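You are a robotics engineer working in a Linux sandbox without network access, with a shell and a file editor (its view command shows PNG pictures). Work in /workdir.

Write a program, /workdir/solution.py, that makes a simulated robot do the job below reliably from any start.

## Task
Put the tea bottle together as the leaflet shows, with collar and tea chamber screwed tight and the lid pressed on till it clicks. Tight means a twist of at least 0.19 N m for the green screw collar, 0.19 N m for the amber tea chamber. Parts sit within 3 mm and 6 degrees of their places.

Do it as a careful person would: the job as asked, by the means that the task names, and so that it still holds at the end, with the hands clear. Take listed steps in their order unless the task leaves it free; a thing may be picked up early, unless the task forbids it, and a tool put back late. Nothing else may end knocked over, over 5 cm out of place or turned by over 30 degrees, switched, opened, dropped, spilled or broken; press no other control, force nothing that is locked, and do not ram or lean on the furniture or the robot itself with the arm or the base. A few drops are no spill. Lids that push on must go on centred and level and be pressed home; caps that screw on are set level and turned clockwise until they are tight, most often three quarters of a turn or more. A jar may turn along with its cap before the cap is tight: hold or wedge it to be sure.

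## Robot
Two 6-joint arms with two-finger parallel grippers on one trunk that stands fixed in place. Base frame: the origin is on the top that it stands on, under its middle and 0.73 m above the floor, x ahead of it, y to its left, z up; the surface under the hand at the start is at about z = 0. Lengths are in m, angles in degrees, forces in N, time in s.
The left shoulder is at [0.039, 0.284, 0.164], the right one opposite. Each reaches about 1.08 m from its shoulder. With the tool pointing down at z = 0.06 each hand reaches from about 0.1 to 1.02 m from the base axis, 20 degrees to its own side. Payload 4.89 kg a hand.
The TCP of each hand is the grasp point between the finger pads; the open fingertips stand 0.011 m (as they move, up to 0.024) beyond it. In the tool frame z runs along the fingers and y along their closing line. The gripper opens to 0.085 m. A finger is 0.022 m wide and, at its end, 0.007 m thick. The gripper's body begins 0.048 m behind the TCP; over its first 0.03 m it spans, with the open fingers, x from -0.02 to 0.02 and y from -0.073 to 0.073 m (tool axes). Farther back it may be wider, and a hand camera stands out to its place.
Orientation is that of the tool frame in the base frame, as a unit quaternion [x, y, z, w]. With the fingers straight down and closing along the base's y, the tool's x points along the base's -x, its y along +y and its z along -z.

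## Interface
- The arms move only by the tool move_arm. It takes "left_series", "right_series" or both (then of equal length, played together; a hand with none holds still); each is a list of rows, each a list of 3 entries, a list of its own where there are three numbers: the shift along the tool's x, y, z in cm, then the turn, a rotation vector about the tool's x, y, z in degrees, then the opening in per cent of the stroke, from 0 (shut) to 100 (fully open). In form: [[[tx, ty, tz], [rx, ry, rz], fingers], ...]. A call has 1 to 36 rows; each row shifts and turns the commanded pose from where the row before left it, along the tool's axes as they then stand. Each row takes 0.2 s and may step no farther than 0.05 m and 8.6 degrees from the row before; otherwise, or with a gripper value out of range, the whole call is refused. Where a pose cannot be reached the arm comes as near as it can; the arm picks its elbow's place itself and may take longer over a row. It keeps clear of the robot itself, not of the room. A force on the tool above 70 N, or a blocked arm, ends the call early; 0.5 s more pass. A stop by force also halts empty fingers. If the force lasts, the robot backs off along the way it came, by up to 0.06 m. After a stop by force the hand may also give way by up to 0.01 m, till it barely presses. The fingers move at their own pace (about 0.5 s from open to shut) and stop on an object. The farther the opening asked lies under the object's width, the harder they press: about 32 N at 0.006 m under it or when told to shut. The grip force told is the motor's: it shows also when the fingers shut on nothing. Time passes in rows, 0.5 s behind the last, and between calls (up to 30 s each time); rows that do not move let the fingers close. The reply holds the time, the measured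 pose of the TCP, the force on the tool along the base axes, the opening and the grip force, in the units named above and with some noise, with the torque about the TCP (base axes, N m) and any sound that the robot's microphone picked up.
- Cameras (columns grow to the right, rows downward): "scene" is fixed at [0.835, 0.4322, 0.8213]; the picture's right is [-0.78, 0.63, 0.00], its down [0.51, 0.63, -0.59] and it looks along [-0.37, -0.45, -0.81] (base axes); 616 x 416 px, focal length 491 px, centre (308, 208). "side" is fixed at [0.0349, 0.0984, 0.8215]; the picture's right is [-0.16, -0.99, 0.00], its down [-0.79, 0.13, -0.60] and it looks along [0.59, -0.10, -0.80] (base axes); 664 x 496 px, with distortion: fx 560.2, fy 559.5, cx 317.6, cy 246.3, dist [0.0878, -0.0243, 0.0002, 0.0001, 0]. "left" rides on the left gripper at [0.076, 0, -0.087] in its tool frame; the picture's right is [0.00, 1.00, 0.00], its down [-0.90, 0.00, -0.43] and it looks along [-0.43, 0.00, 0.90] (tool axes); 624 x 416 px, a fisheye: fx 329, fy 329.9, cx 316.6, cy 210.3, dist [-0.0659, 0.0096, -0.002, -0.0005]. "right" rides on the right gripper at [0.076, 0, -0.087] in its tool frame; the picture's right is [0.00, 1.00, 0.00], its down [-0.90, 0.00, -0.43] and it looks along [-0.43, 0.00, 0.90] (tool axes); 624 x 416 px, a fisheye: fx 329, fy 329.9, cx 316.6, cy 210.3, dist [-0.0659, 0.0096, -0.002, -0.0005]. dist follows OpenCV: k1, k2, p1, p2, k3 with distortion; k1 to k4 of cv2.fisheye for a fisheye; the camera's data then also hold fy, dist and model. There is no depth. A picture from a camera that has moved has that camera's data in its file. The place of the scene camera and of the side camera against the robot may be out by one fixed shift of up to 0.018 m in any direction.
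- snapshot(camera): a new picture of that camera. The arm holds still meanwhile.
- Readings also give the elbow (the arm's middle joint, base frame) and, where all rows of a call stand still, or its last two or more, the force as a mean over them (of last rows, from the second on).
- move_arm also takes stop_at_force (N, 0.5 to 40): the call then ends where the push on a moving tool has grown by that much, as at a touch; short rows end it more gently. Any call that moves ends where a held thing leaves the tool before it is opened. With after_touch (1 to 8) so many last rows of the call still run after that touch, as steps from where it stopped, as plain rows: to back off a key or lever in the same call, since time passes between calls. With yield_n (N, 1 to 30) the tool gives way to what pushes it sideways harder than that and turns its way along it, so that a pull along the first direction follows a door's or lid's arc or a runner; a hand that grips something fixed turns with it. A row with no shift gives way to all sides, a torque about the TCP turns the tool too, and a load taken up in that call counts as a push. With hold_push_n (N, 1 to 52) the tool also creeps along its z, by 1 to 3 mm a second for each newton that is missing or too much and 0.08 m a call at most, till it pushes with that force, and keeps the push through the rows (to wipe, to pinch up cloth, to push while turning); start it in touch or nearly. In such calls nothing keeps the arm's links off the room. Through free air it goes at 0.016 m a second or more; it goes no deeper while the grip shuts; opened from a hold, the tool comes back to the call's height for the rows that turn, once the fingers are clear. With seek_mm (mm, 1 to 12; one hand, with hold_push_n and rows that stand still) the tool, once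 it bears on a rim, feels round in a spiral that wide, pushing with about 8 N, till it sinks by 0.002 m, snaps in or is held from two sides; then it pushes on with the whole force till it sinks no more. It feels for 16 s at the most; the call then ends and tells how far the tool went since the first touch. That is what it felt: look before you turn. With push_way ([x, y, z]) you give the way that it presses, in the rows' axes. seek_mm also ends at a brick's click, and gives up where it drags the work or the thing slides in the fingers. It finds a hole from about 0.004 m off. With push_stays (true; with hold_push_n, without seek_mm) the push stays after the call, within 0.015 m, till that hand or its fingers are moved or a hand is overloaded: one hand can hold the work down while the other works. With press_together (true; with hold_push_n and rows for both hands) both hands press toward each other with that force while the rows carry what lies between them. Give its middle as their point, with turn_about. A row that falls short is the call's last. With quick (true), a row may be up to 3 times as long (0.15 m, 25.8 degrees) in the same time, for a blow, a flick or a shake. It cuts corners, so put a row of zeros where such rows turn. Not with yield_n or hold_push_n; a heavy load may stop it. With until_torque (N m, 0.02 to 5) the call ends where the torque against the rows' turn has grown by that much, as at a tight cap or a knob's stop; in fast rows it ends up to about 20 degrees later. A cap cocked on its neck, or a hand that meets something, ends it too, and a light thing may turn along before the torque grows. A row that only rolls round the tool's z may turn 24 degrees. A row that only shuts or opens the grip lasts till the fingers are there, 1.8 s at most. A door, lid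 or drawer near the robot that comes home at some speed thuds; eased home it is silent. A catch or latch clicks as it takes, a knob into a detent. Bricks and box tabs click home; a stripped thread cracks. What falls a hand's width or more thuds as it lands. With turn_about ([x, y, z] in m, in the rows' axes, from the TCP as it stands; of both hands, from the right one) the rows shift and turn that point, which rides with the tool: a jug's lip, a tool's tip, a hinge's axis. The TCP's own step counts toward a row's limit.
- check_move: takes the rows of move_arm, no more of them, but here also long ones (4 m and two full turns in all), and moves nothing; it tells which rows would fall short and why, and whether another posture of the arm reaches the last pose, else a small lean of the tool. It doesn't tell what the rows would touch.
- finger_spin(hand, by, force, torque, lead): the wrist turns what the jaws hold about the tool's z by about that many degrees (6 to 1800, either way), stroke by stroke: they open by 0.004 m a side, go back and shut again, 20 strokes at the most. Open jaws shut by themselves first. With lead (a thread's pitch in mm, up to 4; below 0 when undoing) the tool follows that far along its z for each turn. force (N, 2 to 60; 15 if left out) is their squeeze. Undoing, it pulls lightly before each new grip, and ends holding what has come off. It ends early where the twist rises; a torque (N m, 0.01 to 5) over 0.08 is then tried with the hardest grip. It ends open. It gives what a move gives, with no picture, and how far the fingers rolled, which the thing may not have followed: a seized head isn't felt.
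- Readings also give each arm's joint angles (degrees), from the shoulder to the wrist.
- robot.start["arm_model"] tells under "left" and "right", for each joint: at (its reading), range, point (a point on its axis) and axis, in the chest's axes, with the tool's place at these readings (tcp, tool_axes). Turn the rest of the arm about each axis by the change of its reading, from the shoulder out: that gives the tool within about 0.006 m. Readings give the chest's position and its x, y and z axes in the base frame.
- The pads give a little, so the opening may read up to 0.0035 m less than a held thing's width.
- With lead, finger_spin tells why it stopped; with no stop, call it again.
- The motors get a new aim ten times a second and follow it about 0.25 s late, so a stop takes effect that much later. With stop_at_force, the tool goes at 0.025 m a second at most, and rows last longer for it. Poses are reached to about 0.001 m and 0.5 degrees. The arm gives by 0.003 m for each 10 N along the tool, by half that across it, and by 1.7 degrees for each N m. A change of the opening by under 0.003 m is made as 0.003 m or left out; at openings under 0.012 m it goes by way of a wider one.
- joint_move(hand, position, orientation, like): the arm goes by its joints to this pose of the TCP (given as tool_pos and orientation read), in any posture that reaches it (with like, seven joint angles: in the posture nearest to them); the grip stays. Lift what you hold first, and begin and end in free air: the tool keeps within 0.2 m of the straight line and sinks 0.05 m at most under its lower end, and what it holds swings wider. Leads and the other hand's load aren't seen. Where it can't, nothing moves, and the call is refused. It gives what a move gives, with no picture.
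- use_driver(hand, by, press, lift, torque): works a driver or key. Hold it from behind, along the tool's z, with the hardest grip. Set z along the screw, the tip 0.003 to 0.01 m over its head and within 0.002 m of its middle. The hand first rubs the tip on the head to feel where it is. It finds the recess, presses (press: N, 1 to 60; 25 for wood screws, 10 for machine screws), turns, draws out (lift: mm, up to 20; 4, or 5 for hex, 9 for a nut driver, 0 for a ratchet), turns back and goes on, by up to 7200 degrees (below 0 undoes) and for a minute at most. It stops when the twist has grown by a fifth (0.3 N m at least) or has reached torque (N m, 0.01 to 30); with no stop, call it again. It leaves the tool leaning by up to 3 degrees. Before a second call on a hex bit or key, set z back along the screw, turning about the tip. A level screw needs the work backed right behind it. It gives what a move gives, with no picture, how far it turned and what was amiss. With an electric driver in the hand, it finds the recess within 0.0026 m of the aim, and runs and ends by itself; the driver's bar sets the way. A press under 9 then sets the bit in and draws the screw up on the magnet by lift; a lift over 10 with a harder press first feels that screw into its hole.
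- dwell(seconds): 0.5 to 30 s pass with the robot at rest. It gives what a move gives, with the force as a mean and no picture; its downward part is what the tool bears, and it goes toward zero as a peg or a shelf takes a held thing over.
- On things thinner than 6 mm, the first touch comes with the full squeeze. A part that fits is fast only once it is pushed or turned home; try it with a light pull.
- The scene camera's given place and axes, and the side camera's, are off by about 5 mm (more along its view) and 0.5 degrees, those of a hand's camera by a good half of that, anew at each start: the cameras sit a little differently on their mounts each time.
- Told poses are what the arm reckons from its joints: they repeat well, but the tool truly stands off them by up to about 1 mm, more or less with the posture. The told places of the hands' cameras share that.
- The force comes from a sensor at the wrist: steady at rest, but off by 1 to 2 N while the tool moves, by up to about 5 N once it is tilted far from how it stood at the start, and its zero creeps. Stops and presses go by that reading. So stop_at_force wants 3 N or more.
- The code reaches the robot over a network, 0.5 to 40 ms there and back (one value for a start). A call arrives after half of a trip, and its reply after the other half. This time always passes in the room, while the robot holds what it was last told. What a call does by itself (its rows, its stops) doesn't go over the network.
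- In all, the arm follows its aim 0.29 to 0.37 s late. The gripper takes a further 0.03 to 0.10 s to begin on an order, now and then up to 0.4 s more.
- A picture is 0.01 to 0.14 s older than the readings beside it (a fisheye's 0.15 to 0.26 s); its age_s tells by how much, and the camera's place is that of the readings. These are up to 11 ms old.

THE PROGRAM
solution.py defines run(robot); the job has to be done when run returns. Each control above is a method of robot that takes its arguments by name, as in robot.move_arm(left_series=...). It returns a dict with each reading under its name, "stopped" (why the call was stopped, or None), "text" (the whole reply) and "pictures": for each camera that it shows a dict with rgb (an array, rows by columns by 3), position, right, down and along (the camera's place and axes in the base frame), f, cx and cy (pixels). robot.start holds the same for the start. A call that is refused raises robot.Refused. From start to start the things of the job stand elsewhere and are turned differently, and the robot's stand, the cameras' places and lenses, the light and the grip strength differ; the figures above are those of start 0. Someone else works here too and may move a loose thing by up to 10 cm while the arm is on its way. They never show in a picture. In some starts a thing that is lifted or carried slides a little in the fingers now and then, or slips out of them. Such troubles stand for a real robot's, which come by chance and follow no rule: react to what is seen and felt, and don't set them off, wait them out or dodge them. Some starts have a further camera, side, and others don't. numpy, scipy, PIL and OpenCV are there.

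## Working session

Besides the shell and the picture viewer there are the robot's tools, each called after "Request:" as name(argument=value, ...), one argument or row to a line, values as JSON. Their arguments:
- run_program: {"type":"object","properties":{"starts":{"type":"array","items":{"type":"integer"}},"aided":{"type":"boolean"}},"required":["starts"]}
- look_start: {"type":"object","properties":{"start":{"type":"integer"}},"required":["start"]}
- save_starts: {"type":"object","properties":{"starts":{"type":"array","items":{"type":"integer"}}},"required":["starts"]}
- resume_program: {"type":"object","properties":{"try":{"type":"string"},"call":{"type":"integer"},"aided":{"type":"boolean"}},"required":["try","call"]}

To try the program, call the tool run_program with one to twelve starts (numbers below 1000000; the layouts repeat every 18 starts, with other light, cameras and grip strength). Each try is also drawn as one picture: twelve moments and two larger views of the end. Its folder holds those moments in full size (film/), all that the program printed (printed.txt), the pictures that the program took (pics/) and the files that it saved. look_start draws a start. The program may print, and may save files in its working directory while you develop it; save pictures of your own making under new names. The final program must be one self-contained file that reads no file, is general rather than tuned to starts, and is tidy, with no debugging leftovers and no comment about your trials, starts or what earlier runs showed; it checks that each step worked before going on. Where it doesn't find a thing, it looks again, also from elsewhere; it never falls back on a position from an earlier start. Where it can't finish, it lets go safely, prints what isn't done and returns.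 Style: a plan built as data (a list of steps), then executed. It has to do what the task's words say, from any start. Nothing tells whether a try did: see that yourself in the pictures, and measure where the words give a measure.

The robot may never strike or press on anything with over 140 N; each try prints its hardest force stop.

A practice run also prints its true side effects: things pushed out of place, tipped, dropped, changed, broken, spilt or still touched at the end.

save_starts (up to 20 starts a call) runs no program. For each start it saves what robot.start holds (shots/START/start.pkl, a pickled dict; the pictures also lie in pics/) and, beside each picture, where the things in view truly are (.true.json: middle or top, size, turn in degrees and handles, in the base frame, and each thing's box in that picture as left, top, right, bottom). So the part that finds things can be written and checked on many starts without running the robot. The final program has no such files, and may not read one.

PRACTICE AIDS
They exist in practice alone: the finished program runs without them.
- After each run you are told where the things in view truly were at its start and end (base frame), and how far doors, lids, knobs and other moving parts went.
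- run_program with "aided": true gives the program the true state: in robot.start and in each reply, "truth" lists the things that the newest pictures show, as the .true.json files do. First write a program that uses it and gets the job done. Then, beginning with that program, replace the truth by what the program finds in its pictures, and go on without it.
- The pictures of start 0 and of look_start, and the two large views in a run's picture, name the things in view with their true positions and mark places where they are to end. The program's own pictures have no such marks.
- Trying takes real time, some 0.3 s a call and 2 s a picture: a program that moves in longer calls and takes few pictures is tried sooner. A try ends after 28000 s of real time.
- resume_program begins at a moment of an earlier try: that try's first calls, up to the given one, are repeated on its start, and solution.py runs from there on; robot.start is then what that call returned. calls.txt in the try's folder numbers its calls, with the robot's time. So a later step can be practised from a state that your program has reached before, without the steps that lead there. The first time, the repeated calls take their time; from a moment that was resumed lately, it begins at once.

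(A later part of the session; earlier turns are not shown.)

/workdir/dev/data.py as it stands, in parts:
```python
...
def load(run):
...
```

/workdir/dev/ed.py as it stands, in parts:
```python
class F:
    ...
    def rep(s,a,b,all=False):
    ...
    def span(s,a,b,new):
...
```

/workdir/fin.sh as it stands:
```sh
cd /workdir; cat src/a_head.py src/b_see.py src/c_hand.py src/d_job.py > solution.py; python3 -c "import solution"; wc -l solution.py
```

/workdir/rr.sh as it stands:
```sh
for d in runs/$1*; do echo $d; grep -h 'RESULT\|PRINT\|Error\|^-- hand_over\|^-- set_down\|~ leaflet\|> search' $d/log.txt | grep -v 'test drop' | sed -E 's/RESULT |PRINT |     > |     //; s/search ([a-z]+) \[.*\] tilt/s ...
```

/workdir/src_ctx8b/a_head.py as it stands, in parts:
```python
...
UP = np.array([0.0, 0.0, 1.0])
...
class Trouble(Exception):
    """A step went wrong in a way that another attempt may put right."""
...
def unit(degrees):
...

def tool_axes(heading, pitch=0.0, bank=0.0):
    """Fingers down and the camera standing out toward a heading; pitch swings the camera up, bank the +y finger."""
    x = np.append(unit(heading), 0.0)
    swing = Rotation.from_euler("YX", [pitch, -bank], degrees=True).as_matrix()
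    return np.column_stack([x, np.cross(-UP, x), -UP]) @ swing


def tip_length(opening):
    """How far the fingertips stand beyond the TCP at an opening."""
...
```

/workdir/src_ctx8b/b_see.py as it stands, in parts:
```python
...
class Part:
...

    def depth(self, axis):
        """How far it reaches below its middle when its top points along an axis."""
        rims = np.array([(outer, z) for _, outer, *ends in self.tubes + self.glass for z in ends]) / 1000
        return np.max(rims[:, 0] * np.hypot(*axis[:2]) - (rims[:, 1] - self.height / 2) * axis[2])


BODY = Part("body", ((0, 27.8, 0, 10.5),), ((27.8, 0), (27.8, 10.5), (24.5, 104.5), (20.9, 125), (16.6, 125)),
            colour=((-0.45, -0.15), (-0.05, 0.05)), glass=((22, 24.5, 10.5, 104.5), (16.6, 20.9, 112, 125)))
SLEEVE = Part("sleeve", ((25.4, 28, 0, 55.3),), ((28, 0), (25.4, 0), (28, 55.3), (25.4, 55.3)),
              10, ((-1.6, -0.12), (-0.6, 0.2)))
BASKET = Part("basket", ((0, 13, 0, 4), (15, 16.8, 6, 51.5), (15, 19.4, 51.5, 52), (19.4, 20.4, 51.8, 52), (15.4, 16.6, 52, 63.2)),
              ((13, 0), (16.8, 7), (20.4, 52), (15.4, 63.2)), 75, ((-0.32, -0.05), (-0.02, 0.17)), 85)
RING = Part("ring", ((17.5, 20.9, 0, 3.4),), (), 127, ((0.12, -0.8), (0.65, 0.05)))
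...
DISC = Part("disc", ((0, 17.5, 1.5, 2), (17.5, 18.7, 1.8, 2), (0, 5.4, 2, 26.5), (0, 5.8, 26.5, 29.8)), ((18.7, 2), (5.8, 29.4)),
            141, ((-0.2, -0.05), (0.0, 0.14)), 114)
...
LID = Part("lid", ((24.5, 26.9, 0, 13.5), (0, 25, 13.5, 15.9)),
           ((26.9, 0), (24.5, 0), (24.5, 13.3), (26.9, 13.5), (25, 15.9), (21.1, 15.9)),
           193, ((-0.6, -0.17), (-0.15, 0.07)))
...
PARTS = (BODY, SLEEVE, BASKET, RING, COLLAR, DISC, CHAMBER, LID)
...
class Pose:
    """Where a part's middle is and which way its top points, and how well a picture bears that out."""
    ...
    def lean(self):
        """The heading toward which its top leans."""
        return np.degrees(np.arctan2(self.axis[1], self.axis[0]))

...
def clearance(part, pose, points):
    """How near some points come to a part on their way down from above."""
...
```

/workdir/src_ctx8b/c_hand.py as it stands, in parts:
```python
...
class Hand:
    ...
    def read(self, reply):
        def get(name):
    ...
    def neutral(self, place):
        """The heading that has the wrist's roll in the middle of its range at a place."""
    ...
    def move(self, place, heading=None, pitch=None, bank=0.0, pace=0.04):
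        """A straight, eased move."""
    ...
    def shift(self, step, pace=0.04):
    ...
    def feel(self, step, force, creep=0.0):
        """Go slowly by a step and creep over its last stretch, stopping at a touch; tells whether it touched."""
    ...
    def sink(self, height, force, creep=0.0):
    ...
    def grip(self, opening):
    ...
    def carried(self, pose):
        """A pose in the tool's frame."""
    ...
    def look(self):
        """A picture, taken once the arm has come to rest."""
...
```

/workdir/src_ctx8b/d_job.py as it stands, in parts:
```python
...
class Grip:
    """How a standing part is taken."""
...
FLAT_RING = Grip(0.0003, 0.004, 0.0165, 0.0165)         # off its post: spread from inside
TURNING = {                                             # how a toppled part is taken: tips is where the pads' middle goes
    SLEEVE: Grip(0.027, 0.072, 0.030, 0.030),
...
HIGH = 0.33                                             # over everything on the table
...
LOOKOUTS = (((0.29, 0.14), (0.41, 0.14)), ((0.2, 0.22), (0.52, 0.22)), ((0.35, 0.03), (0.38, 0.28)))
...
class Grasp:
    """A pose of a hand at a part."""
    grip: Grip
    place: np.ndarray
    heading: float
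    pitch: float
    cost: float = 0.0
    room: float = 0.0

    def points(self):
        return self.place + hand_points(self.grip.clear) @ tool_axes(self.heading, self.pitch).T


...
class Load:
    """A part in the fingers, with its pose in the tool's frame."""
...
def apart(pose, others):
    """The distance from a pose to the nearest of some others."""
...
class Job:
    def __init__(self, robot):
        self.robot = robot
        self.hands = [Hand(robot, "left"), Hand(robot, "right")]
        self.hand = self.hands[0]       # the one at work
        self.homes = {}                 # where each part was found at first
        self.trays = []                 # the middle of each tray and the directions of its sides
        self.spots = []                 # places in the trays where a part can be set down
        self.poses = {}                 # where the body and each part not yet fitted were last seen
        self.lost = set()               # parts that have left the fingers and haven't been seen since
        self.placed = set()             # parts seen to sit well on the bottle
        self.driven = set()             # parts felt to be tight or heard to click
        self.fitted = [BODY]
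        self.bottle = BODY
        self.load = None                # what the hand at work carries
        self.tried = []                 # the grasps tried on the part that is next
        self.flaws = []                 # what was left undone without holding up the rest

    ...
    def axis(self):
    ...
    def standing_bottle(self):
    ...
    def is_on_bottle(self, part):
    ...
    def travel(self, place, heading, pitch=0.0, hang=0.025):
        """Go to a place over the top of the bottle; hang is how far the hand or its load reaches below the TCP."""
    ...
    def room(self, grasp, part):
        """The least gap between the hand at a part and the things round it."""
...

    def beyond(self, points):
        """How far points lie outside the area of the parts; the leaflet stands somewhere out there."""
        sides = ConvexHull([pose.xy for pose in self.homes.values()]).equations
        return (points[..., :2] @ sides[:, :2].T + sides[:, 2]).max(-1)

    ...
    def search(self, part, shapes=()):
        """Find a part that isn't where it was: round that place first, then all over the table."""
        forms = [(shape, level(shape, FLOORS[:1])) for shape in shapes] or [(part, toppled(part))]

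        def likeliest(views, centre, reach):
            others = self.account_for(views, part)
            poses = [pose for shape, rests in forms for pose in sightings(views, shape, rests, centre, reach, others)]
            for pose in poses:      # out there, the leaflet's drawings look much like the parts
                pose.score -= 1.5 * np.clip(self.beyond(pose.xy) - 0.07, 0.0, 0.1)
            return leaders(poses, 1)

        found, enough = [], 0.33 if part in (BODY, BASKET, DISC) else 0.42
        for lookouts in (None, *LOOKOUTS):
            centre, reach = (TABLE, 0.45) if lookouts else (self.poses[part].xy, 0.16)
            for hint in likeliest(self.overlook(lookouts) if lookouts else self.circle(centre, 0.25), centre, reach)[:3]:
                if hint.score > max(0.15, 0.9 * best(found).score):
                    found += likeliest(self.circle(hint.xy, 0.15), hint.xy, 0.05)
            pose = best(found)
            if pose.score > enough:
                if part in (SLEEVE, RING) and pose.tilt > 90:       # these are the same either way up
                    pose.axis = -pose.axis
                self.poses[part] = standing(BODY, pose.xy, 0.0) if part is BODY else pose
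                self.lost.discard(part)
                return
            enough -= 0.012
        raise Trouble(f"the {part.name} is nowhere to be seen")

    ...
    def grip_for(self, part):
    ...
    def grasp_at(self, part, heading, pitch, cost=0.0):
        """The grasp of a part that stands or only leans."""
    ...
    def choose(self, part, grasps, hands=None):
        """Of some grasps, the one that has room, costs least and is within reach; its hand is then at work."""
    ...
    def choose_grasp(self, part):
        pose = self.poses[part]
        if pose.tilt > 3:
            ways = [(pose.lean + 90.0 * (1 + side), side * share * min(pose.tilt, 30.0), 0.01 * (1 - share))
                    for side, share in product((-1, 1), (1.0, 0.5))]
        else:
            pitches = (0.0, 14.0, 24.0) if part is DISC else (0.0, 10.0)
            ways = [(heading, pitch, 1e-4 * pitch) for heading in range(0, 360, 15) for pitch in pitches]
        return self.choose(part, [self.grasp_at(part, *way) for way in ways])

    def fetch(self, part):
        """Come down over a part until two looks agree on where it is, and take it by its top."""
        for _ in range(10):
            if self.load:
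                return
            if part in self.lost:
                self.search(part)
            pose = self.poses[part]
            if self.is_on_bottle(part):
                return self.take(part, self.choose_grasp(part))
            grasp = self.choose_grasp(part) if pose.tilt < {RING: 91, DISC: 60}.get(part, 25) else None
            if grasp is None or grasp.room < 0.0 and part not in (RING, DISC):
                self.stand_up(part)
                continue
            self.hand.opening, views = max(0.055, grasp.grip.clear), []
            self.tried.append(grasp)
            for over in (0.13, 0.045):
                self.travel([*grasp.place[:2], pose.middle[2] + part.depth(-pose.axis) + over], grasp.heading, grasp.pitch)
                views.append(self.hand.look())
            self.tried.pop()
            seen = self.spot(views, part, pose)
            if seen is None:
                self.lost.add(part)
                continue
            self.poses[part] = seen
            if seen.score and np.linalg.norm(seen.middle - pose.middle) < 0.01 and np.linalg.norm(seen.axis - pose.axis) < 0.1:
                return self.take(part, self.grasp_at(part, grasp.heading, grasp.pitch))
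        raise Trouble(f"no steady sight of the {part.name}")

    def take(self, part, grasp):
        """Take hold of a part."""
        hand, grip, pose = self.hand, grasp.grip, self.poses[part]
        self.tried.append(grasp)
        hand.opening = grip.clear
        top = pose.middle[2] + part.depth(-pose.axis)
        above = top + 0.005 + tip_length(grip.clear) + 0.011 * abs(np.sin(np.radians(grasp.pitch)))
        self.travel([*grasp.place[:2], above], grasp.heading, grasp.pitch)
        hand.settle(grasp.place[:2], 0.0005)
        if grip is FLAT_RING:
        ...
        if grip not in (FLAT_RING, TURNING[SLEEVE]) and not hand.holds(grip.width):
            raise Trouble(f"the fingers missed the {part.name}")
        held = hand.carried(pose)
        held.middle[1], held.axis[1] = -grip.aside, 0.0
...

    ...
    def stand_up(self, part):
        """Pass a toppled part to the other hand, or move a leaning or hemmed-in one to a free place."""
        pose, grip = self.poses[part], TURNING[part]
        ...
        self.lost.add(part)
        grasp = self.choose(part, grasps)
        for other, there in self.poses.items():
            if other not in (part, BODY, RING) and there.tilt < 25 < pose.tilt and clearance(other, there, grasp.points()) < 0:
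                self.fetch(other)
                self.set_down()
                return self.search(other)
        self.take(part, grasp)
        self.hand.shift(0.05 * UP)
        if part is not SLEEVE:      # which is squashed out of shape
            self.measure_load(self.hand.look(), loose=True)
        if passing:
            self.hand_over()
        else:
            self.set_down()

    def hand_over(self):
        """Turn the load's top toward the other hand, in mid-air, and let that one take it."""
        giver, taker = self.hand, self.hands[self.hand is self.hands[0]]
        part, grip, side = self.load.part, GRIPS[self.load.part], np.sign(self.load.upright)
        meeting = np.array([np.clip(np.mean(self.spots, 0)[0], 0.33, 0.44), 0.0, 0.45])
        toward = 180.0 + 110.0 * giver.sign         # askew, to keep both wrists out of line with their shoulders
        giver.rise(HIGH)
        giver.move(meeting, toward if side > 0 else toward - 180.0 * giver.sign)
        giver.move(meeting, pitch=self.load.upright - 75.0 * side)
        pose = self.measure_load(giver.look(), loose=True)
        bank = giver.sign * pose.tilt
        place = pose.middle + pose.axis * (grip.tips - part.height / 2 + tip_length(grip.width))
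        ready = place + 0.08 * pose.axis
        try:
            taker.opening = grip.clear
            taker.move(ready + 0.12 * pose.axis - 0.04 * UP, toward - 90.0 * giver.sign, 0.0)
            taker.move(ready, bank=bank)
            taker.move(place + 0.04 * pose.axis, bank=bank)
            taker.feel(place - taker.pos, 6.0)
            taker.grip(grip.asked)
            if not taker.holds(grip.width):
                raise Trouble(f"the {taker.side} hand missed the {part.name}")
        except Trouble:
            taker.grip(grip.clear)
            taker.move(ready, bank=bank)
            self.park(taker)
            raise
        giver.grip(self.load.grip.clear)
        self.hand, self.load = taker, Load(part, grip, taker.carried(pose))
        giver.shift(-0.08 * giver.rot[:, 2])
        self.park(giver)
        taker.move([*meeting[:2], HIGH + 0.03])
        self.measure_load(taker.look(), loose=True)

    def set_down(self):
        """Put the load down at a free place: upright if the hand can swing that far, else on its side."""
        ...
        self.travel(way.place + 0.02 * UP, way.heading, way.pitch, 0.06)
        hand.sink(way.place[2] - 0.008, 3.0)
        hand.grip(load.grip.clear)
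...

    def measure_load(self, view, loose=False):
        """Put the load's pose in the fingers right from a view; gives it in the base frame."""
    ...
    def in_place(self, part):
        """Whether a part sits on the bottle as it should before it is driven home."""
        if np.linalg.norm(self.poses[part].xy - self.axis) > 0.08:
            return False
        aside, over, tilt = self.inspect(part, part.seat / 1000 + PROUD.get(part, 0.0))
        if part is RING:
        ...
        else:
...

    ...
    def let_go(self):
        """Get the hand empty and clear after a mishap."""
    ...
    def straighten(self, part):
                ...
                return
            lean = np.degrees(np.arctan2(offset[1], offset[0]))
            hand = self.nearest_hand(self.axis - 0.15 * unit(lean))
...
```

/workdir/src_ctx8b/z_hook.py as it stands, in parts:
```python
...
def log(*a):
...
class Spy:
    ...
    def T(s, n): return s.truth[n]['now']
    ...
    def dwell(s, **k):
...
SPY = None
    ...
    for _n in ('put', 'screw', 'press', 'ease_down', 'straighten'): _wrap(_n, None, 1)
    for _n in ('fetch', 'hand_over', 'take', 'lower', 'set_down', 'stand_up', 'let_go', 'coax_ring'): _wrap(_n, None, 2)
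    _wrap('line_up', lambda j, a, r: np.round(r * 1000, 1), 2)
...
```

```bash
cd /workdir; grep -n 'sleeve' runs/034_start201/log.txt | cut -c1-170 | head -60; echo; awk '/RESULT dropped disc/{c++} c==2' runs/044_start502/log.txt | grep -v '^#.*snap' | cut -c1-150 | head -50
```

```text
19:       sleeve [262.3 229.8  34.6] tilt 0.0 sc 0.57 ERR [-1.7  2.8  0.6] ttilt 0
57:===== put sleeve
58:-- approach sleeve
61:     > choose sleeve left h165 p0 room 15.0 at [270. 251.  73.]
64:#61 snap left [14] approach sleeve
65:     > spot sleeve [265.  227.1  34.6] tilt 0.0 sc 0.47 ERR [1.  0.1 0.6] ttilt 0
67:#64 snap left [15] approach sleeve
68:     > spot sleeve [265.  227.   34.6] tilt 0.0 sc 0.47 ERR [ 1.  -0.   0.6] ttilt 0
69:-- take sleeve
73:     ~ sleeve [0.266,0.227,0.035] tilt 1 yaw -96.0
76:     ~ sleeve [0.268,0.237,0.038] tilt 9 yaw -96.0
77:PRINT slide the sleeve onto the body: a part slipped out of the fingers
81:===== put sleeve
82:-- approach sleeve
83:-- search sleeve
87:#75 snap left [16] search sleeve
90:#79 snap left [17] search sleeve
93:#83 snap left [18] search sleeve
94:     > search sleeve [268.6 236.3  39.5] tilt 172.9 sc 0.49 ERR [ 0.6 -0.7  1.5] ttilt 9
95:-- stand_up sleeve
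96:     > choose sleeve left h258 p30 room 15.0 at [270. 245.  55.]
97:-- take sleeve
102:     ~ sleeve [0.274,0.235,0.038] tilt 9 yaw -93.0
104:     ~ sleeve [0.274,0.234,0.088] tilt 9 yaw -93.0
106:     > choose sleeve left h60 p-53 room -1.6 at [270. 243.  45.]
108:     ~ sleeve [0.274,0.235,0.193] tilt 9 yaw -93.0
110:     ~ sleeve [0.257,0.231,0.199] tilt 92 yaw 160.0
112:     ~ sleeve [0.258,0.23,0.033] tilt 90 yaw 151.0
113:PRINT slide the sleeve onto the body: a part slipped out of the fingers
116:     ~ sleeve [0.257,0.231,0.073] tilt 90 yaw 150.0
117:===== put sleeve
118:-- approach sleeve
119:-- search sleeve
121:     ~ sleeve [0.241,0.237,0.034] tilt 90 yaw -34.0
124:#99 snap left [19] search sleeve
127:#103 snap left [20] search sleeve
130:#107 snap left [21] search sleeve
131:     > search sleeve [241.2 237.1  33.5] tilt 89.9 sc 0.54 ERR [ 0.2  0.1 -0.5] ttilt 90
132:-- stand_up sleeve
133:     > choose sleeve left h56 p-15 room 15.0 at [243. 240.  50.]
134:-- take sleeve
141:     ~ sleeve [0.24,0.236,0.084] tilt 90 yaw -34.0
143:     > choose sleeve left h240 p52 room 15.0 at [269. 242.  54.]
145:     ~ sleeve [0.241,0.237,0.194] tilt 90 yaw -34.0
147:     ~ sleeve [0.263,0.23,0.198] tilt 18 yaw -154.0
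149:     ~ sleeve [0.263,0.231,0.062] tilt 18 yaw -155.0
151:     ~ sleeve [0.263,0.233,0.042] tilt 14 yaw -155.0
153:     ~ sleeve [0.267,0.235,0.038] tilt 9 yaw -154.0
155:-- search sleeve
159:#126 snap left [22] search sleeve
162:#130 snap left [23] search sleeve
165:#134 snap left [24] search sleeve
166:     > search sleeve [267.  235.9  39. ] tilt 170.9 sc 0.56 ERR [-0.   0.9  1. ] ttilt 9
167:-- stand_up sleeve
168:     > choose sleeve left h262 p30 room 15.0 at [268. 244.  55.]
169:-- take sleeve
175:     ~ sleeve [0.267,0.235,0.088] tilt 9 yaw -155.0
177:     > choose sleeve left h60 p-51 room 3.9 at [269. 242.  46.]
179:     ~ sleeve [0.266,0.235,0.193] tilt 9 yaw -154.0
181:     ~ sleeve [0.263,0.229,0.197] tilt 90 yaw -31.0

RESULT dropped disc [0.157,-0.041,0.011] 115
PRINT lay the disc in the collar: test drop
-- let_go 
#597 t962 R n1 | 159.7 -105.5 329.9 h210 l12.5 F[1.1,-0.1,-0.2] T-0.02 c30.0 w29.7 g0.2 head pan,tilt: [2.4,60.8]
===== put disc
-- fetch disc
-- search disc
#599 t966 R n16 | 153.4 -109.1 329.3 h109 l0.2 F[0.9,0.8,0.2] T0.03 c85.0 w84.9 g0.1 head pan,tilt: [2.4,60.8]
#600 t968 R n4 | 153.5 -109.1 250.8 h109 l0.6 F[0.9,0.2,1.0] T0.03 c85.0 w84.9 g0.1 head pan,tilt: [2.4,60.8]
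#603 t974 R n19 | 153.0 -109.2 250.3 h229 l0.2 F[1.3,0.3,0.8] T0.00 c85.0 w84.9 g0.0 head pan,tilt: [2.4,60.8]
#606 t979 R n18 | 153.2 -109.0 250.6 h349 l0.2 F[0.9,0.3,0.2] T0.03 c85.0 w84.9 g0.2 head pan,tilt: [2.4,60.8]
#609 t988 R n4 | 153.7 -109.3 330.0 h349 l0.2 F[0.4,0.3,-0.3] T-0.01 c85.0 w84.9 g0.0 head pan,tilt: [2.4,60.8]
#610 t994 R n25 | 470.2 -289.3 348.1 h180 l0.3 F[0.7,0.4,0.1] T0.02 c85.0 w84.9 g0.1 head pan,tilt: [2.4,60.8]
#612 t1000 L n28 | 62.5 25.7 326.3 h350 l0.7 F[1.1,0.2,-0.2] T0.03 c85.0 w85.2 g0.0 head pan,tilt: [2.4,60.8]
#613 t1001 L n1 | 61.2 27.7 305.7 h350 l0.5 F[0.6,-0.4,-0.1] T0.03 c85.0 w85.2 g0.0 head pan,tilt: [2.4,60.8]
#616 t1007 L n18 | 61.3 27.4 304.8 h110 l0.3 F[0.6,0.3,0.1] T0.02 c85.0 w85.2 g0.0 head pan,tilt: [2.4,60.8]
#619 t1012 L n19 | 61.5 27.1 305.2 h230 l0.3 F[1.0,0.2,-0.4] T0.03 c85.0 w85.2 g0.0 head pan,tilt: [2.4,60.8]
#622 t1017 L n1 | 61.5 27.5 330.4 h230 l0.3 F[0.7,0.2,-0.4] T0.01 c85.0 w85.2 g0.1 head pan,tilt: [2.4,60.8]
#623 t1021 L n15 | 470.0 289.9 351.0 h180 l0.1 F[0.4,0.2,-0.3] T0.02 c85.0 w85.2 g0.2 head pan,tilt: [2.4,60.8]
#625 t1025 R n16 | 310.8 -185.0 330.1 h80 l0.3 F[0.1,-0.5,0.4] T0.00 c85.0 w84.9 g0.1 head pan,tilt: [2.4,60.8]
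#626 t1026 R n1 | 310.1 -185.3 293.1 h80 l0.2 F[0.6,0.1,1.0] T0.01 c85.0 w84.9 g0.1 head pan,tilt: [2.4,60.8]
#629 t1032 R n19 | 309.8 -185.8 292.6 h200 l0.2 F[1.1,0.5,1.0] T0.01 c85.0 w84.9 g0.0 head pan,tilt: [2.4,60.8]
#632 t1037 R n18 | 309.6 -185.6 292.4 h320 l0.0 F[0.8,-0.1,0.7] T0.01 c85.0 w84.9 g0.1 head pan,tilt: [2.4,60.8]
#635 t1042 L n1 | 469.8 289.8 351.0 h180 l0.3 F[0.6,-0.3,0.0] T0.02 c85.0 w85.2 g0.0 head pan,tilt: [2.4,60.8]
#636 t1044 R n1 | 309.8 -185.3 329.7 h320 l0.3 F[0.3,0.6,0.1] T-0.01 c85.0 w84.9 g0.2 head pan,tilt: [2.4,60.8]
#637 t1044 R n1 | 309.7 -185.4 330.0 h320 l0.2 F[0.4,0.5,-0.2] T-0.02 c85.0 w84.9 g0.0 head pan,tilt: [2.4,60.8]
#638 t1049 R n21 | 470.3 -290.5 350.5 h179 l0.1 F[0.8,0.1,0.9] T0.02 c85.0 w84.9 g0.0 head pan,tilt: [2.4,60.8]
#639 t1053 L n15 | 290.0 139.8 329.9 h90 l0.3 F[0.8,0.4,-0.2] T0.02 c85.0 w85.2 g0.0 head pan,tilt: [2.4,60.8]
#642 t1056 L n5 | 410.0 139.4 330.2 h90 l0.5 F[0.4,0.1,0.0] T0.01 c85.0 w85.2 g0.1 head pan,tilt: [2.4,60.8]
#645 t1058 L n1 | 409.9 139.5 330.1 h90 l0.4 F[0.4,-0.3,0.1] T0.02 c85.0 w85.2 g0.1 head pan,tilt: [2.4,60.8]
#646 t1062 L n15 | 470.8 289.8 351.0 h181 l0.5 F[0.6,-0.1,0.0] T0.02 c85.0 w85.2 g0.1 head pan,tilt: [2.4,60.8]
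#647 t1065 R n15 | 290.2 -140.3 329.0 h270 l0.5 F[1.1,-0.4,0.6] T0.02 c85.0 w84.9 g0.1 head pan,tilt: [2.4,60.8]
#650 t1068 R n5 | 409.5 -140.5 329.6 h270 l0.3 F[-0.3,0.1,0.8] T-0.02 c85.0 w84.9 g0.1 head pan,tilt: [2.4,60.8]
#653 t1087 R n1 | 409.2 -140.4 329.7 h270 l0.2 F[-0.2,0.0,0.9] T-0.01 c85.0 w84.9 g0.1 head pan,tilt: [2.4,60.8]
#654 t1091 R n15 | 470.0 -290.7 350.8 h179 l0.3 F[-0.1,0.1,0.4] T-0.02 c85.0 w84.9 g0.0 head pan,tilt: [2.4,60.8]
#656 t1097 L n24 | 155.8 157.0 329.9 h18 l0.5 F[1.1,0.1,0.1] T0.02 c85.0 w85.2 g0.0 head pan,tilt: [2.4,60.8]
#657 t1099 L n7 | 155.1 154.9 149.5 h18 l0.4 F[0.8,0.0,0.2] T0.03 c85.0 w85.2 g0.0 head pan,tilt: [2.4,60.8]
#660 t1104 L n19 | 156.3 155.0 149.4 h138 l0.3 F[0.6,0.0,-0.1] T0.03 c85.0 w85.2 g0.0 head pan,tilt: [2.4,60.8]
#663 t1110 L n19 | 156.4 155.1 149.6 h259 l0.3 F[0.8,0.0,0.0] T0.02 c85.0 w85.2 g0.1 head pan,tilt: [2.4,60.8]
#666 t1117 L n7 | 156.1 155.3 329.9 h259 l0.3 F[0.8,0.2,-0.3] T0.01 c85.0 w85.2 g0.1 head pan,tilt: [2.4,60.8]
#667 t1118 R n1 | 469.8 -290.2 350.5 h179 l0.4 F[0.7,0.2,0.1] T-0.02 c85.0 w84.9 g0.0 head pan,tilt: [2.4,60.8]
#668 t1124 L n25 | 199.6 220.0 330.1 h90 l0.0 F[0.9,-0.9,-0.2] T0.02 c85.0 w85.2 g0.2 head pan,tilt: [2.4,60.8]
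#671 t1128 L n11 | 520.6 220.4 331.8 h90 l0.3 F[0.3,-0.1,-0.3] T0.01 c85.0 w85.2 g0.1 head pan,tilt: [2.4,60.8]
#674 t1130 L n1 | 520.5 220.6 331.6 h90 l0.4 F[0.1,0.3,-0.2] T0.02 c85.0 w85.2 g0.1 head pan,tilt: [2.4,60.8]
#675 t1133 L n15 | 469.2 289.2 349.5 h181 l0.1 F[1.0,-0.3,-0.2] T0.02 c85.0 w85.2 g0.1 head pan,tilt: [2.4,60.8]
#676 t1137 R n15 | 199.6 -220.6 329.9 h270 l0.2 F[1.1,0.1,0.7] T0.01 c85.0 w84.9 g0.1 head pan,tilt: [2.4,60.8]
#679 t1141 R n11 | 520.4 -218.7 330.0 h270 l0.5 F[0.4,-0.2,0.6] T0.01 c85.0 w84.9 g0.0 head pan,tilt: [2.4,60.8]
#683 t1163 R n23 | 160.7 -44.5 328.9 h115 l0.1 F[1.0,0.3,0.7] T0.00 c85.0 w84.9 g0.0 head pan,tilt: [2.4,60.8]
#684 t1165 R n6 | 162.0 -43.7 205.4 h115 l0.2 F[0.5,0.0,0.8] T0.03 c85.0 w84.9 g0.2 head pan,tilt: [2.4,60.8]
#687 t1170 R n18 | 161.8 -43.9 204.8 h235 l0.3 F[0.7,0.0,0.9] T0.01 c85.0 w84.9 g0.1 head pan,tilt: [2.4,60.8]
```

```bash
cd /workdir; grep -n -B14 -A6 'inspect sleeve.*sc 0.39' runs/034_start201/log.txt | cut -c1-150; ls dev; cat dev/common.py 2>/dev/null | head -40
```

```text
268-     > line_up  [19.6 14.9 66.2]
269--- lower sleeve
270-#211 t376 L n9 saf=5.0| 205.6 21.5 152.9 h125 l1.3 F[-0.7,-0.9,1.0] T0.04 c0.0 w4.8 g19.2 
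271-     ~ sleeve [0.185,0.006,0.112] tilt 179 yaw 160.0
272-#212 t378 L n3 | 205.7 21.4 152.9 h125 l0.8 F[-0.8,-0.4,1.0] T0.02 c18.0 w17.9 g0.2 
273-#213 t378 L n1 | 205.4 21.3 167.9 h125 l0.8 F[-0.1,-0.1,-0.2] T-0.01 c18.0 w17.9 g0.0 
274--- inspect sleeve
275-#214 t380 L n1 | 205.2 21.5 175.4 h125 l0.9 F[-0.3,0.4,-0.4] T0.00 c85.0 w85.1 g0.1 
276-#215 t382 L n9 | 190.5 24.6 174.8 h75 l0.5 F[-0.1,-0.2,-0.1] T0.01 c85.0 w85.1 g0.0 
277-#216 t383 L n1 | 191.4 25.8 170.6 h75 l0.2 F[-0.2,0.1,0.5] T0.01 c85.0 w85.1 g0.1 
278-#218 snap left [35] inspect sleeve
279-#219 t388 L n16 | 165.3 7.9 170.5 h175 l0.4 F[0.0,-0.1,0.1] T0.01 c85.0 w85.1 g0.1 
280-#221 snap left [36] inspect sleeve
281-     > spot_bottle  0.7 [186.    5.5  62.5] tilt 0.0 sc 0.36 ERR [ 1.   0.5 -0.5] ttilt 0
282:     > inspect sleeve [186.    5.6  38.6] tilt 0.0 sc 0.39 ERR [  1.   -0.4 -73.4] ttilt 179 | 0.2 0.9
283-===== put basket
284--- approach basket
285-     > choose basket left h150 p0 room 15.0 at [251. 151.  85.]
286-#223 t391 L n1 | 166.0 6.9 174.6 h175 l0.4 F[-0.4,-0.1,-0.8] T0.01 c55.0 w55.2 g0.1 
287-#224 t393 L n7 | 249.9 151.3 174.8 h150 l0.4 F[-0.8,-0.1,-0.4] T0.01 c55.0 w55.2 g0.0 
288-#225 t394 L n4 | 252.4 151.1 114.7 h150 l0.1 F[-0.6,-0.1,0.3] T0.00 c55.0 w55.2 g0.1 
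acc.py
col.py
data.py
dt.py
e1.py
e2.py
e3.py
e4.py
e5.py
e6.py
e7.py
e8.py
e9.py
ed.py
ev.pkl
ev.py
fallen.pkl
fallen.py
fin.py
fmt.sh
gt.py
lib0.py
mounts.pkl
prof.py
prof2.py
sh.py
sheet.py
show.sh
srch.pkl
srch.py
srch2.py
srch3.py
survey.pkl
sv0.py
sv1.py
sv2.pkl
sv2.py
sv2_old.pkl
sv3.py
sv4.py
t1.py
t2.py
t3.py
t4.py
t5.py
zb.py
```

```bash
cd /workdir; grep -h '> choose' runs/035*/log.txt runs/034*/log.txt | sed -E 's/.*room ([-0-9.]+).*/\1/' | sort -n | uniq -c | head -8; cd dev; python3 - <<'E'
from ed import F
b=F('b_see.py')
b.span('    def depth(self, axis):','BODY = Part','''    def depth(self, axis, up=UP):
        """How far it reaches below its middle when its top points along an axis."""
        rims = np.array([(outer, z) for _, outer, *ends in self.tubes + self.glass for z in ends]) / 1000
        rise = axis @ up
        return np.max(rims[:, 0] * np.sqrt(abs(1 - rise ** 2)) - (rims[:, 1] - self.height / 2) * rise)


''')
b.rep("return np.degrees(np.arctan2(self.axis[1], self.axis[0]))","return bearing(self.axis)")
a=F('a_head.py')
a.rep('''def tool_axes(''','''def bearing(vector):
    return np.degrees(np.arctan2(vector[1], vector[0]))


def tool_axes(''')
d=F('d_job.py')
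d.rep("lean = np.degrees(np.arctan2(offset[1], offset[0]))","lean = bearing(offset)")
d.rep('''TURNING = {  ''','''SHUT = Grip(0.0, 0.0, 0.0, 0.0)
TURNING = {  ''')
d.rep('''    room: float = 0.0

''','''    room: float = 0.0
    stroke: np.ndarray = None       # the way on from there, for a push

''')
d.rep('''    def beyond(self, points):''','''    def fouls_bottle(self, grasp):
        return clearance(*self.standing_bottle(), grasp.points()) < 0.002

    def beyond(self, points):''')
d.rep('''        found, enough = [], 0.33 if part in (BODY, BASKET, DISC) else 0.42
        for lookouts in (None, *LOOKOUTS):
''','''        found, bounds = [], (0.33, 0.29) if part in (BODY, BASKET, DISC) else (0.42, 0.33)
        for lookouts, enough in zip((None, *LOOKOUTS), np.linspace(*bounds, 4)):
''')
d.rep('''            enough -= 0.012
''','')
d.rep('''            pitches = (0.0, 14.0, 24.0) if part is DISC else (0.0, 10.0)
''','''            pitches = (0.0, 14.0, 24.0) if part is DISC else (0.0, 10.0)
''')
d.rep('''        if pose.tilt > 3:
            ways = [(pose.lean''','''        if self.grip_for(part) is FLAT_RING:
            ways = [(heading, 0.0) for heading in range(0, 360, 15)]
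        elif pose.tilt > 3:
            ways = [(pose.lean''')
d.span('    def fetch(self, part):','    def take(self','''    def fetch(self, part):
        """Take a part by its top; one that has toppled or is hemmed in is put right first."""
        for _ in range(12):
            if self.load:
                return
            if part in self.lost:
                self.search(part)
            if self.is_on_bottle(part):
                self.take(part, self.choose_grasp(part))
                continue
            grasp = self.choose_grasp(part) if self.poses[part].tilt < {RING: 91, DISC: 60}.get(part, 25) else None
            if grasp is None or grasp.room < 0.0 and part not in (RING, DISC):
                self.stand_up(part)
            elif self.fouls_bottle(grasp):
                self.shove(part)
            elif self.approach(part, grasp):
                self.take(part, self.grasp_at(part, grasp.heading, grasp.pitch))
        raise Trouble(f"no steady sight of the {part.name}")

    def approach(self, part, grasp):
        """Come down over a part with two looks; tells whether they agree that it is still where it was."""
        pose, views = self.poses[part], []
        self.hand.opening = max(0.055, grasp.grip.clear)
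        self.tried.append(grasp)
        for over in (0.13, 0.045):
            self.travel([*grasp.place[:2], pose.middle[2] + part.depth(-pose.axis) + over], grasp.heading, grasp.pitch)
            views.append(self.hand.look())
        self.tried.pop()
        seen = self.spot(views, part, pose)
        if seen is None:
            self.lost.add(part)
            return False
        self.poses[part] = seen
        moved, turned = np.linalg.norm([seen.middle - pose.middle, seen.axis - pose.axis], axis=1)
        return seen.score > 0.0 and moved < 0.01 and turned < 0.1

''')
d.rep('''        """Take hold of a part."""''','''        """Take hold of a part; if the fingers shut on nothing, it counts as lost."""''')
d.rep('''            raise Trouble(f"the fingers missed the {part.name}")
        held =''','''            if hand.width > grip.asked + 0.002:
                raise Trouble(f"the fingers caught the {part.name} askew")
            self.lost.add(part)
            return self.let_go()
        held =''')
d.rep('''        """Pass a toppled part to the other hand, or move a leaning or hemmed-in one to a free place."""''',
'''        """Stand a part upright at a free place; one that has toppled is passed to the other hand on the way."""''')
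d.rep('''        grasp = self.choose(part, grasps)
        for other''','''        grasp = self.choose(part, grasps)
        if self.fouls_bottle(grasp):
            return self.shove(part)
        for other''')
d.span('''        self.take(part, grasp)
        self.hand.shift(0.05 * UP)''','    def hand_over','''        self.take(part, grasp)
        if self.load:
            self.hand.shift(0.05 * UP)
            if part is not SLEEVE:      # which is squashed out of shape
                self.measure_load(self.hand.look(), loose=True)
            if passing:
                self.hand_over()
            self.set_down()

    def shove(self, part):
        """Push a part away from the bottle with the fingers shut and slanted; the ring is drawn from inside."""
        pose, ways = self.poses[part], []
        others = [there for other, there in self.poses.items() if other is not BODY]
        spot = np.append(pose.xy, max(0.0, pose.middle[2] - part.depth(pose.axis)) + 0.008)
        for course, turn, (side, pitch) in product(range(0, 360, 20), range(-40, 41, 20), ((0, 40.0), (180, -28.0))):
            heading, ahead = bearing(self.axis - pose.xy) + side + turn, np.append(unit(course), 0.0)
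            tips = spot - (part is not RING) * (part.depth(pose.axis, ahead) + 0.016) * ahead
            way = Grasp(SHUT, tips - tool_axes(heading, pitch)[:, 2] * tip_length(0.0), heading, pitch, stroke=0.07 * ahead)
            goal = Pose(pose.middle + 0.06 * ahead)
            gaps = [self.room(replace(way, place=way.place + share * way.stroke), part) for share in (0.3, 0.6, 1.0)]
            gaps += [apart(goal, [there for there in others if there is not pose]) - 0.055, 0.06 - self.beyond(goal.xy)]
            if part is not RING:
                gaps.append(clearance(part, pose, way.points()))
            way.cost = -2 * np.minimum(gaps, 0.0).sum() - 0.3 * np.linalg.norm(goal.xy - self.axis)
            ways.append(way)
        way = self.choose(part, [way for way in ways if not self.fouls_bottle(way)])
        hand, hand.opening = self.hand, 0.0
        self.tried.append(way)
        self.lost.add(part)
        self.travel(way.place + 0.07 * UP, way.heading, way.pitch)
        if hand.sink(way.place[2] - 0.005, 3.0):
            hand.shift(0.001 * UP)
        hand.feel(way.stroke, 4.0)
        hand.shift(-0.08 * way.stroke)
        hand.shift(0.07 * UP)

''')
d.rep('''        taker.move([*meeting[:2], HIGH + 0.03])
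        self.measure_load(taker.look(), loose=True)
''','''        taker.move([*meeting[:2], HIGH + 0.03])
''')
d.rep('''        self.hand, self.load = taker, Load(part, grip, taker.carried(pose))
''','''        self.hand, self.load = taker, Load(part, grip, taker.carried(pose))
''')
d.rep("hand.sink(way.place[2] - 0.008, 3.0)","hand.sink(way.place[2] - 0.012, 3.0)")
d.rep('''        if np.linalg.norm(self.poses[part].xy - self.axis) > 0.08:
            return False
''','''        last = self.poses[part]
        if np.linalg.norm(last.xy - self.axis) > (0.025 if last.score else 0.08):       # seen there, or let go there
            return False
''')
d.rep("        hand, hand.opening = self.hand, 0.0\n","        hand = self.hand\n        hand.opening = 0.0\n")
E
cd ..; sed -i "s/for _n in ('fetch', 'hand_over',/for _n in ('fetch', 'shove', 'hand_over',/" src/z_hook.py; grep -n "shove" src/z_hook.py | cut -c1-80
```

```text
      1 -8.7
      1 -7.5
      1 -1.6
      2 3.9
      1 5.4
      1 6.7
      1 7.7
      1 8.3
81:    for _n in ('fetch', 'shove', 'hand_over', 'take', 'lower', 'set_down', 's
```

```bash
cd /workdir/dev; python3 - <<'E'
from ed import F
d=F('d_job.py')
d.rep("others = [there for other, there in self.poses.items() if other is not BODY]","others = [there for other, there in self.poses.items() if other not in (part, BODY)]")
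d.rep("apart(goal, [there for there in others if there is not pose]) - 0.055","apart(goal, others) - 0.055")
E
cat > ../src/x12.py <<'E'

_line_up, _dropped = Job.line_up, {}
def line_up(self):
    part, hand = self.load.part, self.hand
    if not _dropped:
        _dropped['rng'] = rng = np.random.default_rng(int(abs(self.homes[LID].xy).sum() * 1e7))
        _dropped['want'] = [PARTS[1:][i] for i in rng.choice(7, 4, replace=False)]
    rng = _dropped['rng']
    if part in _dropped['want'] and not _dropped.get(part):
        heading = hand.neutral(self.axis)
        offset = -tool_axes(heading, self.load.upright) @ (self.load.pose.middle - self.load.pose.axis * part.height / 2)
        hang = max(offset[2], tip_length(hand.width))
        r = rng.uniform(0.03, 0.062)
        self.travel([*(self.axis + offset[:2] - r * unit(heading + rng.uniform(-40, 40))), self.bottle.height + hang + 0.02], heading, self.load.upright, hang)
        hand.grip(self.load.grip.clear if part is not RING else 0.06); hand.shift(0.03 * UP); hand.read(self.robot.dwell(seconds=2)); hand.shift(0.01 * UP)
        t = SPY.T(part.name); log('RESULT dropped', part.name, 'r%.0f' % (r * 1000), t['centre'], t['tilt'], 'dist %.0f' % (1000 * np.linalg.norm(t['centre'][:2] - self.axis)))
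        _dropped[part] = 1
        hand.dropped = True
        raise Trouble('test drop')
    return _line_up(self)
Job.line_up = line_up
E
cd ..; sed -i 's/\^-- hand_over\\|/^-- hand_over\\|^-- shove\\|/' rr.sh; cat rr.sh | cut -c1-160; ./b.sh a_head.py b_see.py c_hand.py d_job.py x12.py
```

```text
for d in runs/$1*; do echo $d; grep -h 'RESULT\|PRINT\|Error\|^-- hand_over\|^-- shove\|^-- set_down\|~ leaflet\|> search' $d/log.txt | grep -v 'test drop' | se
```

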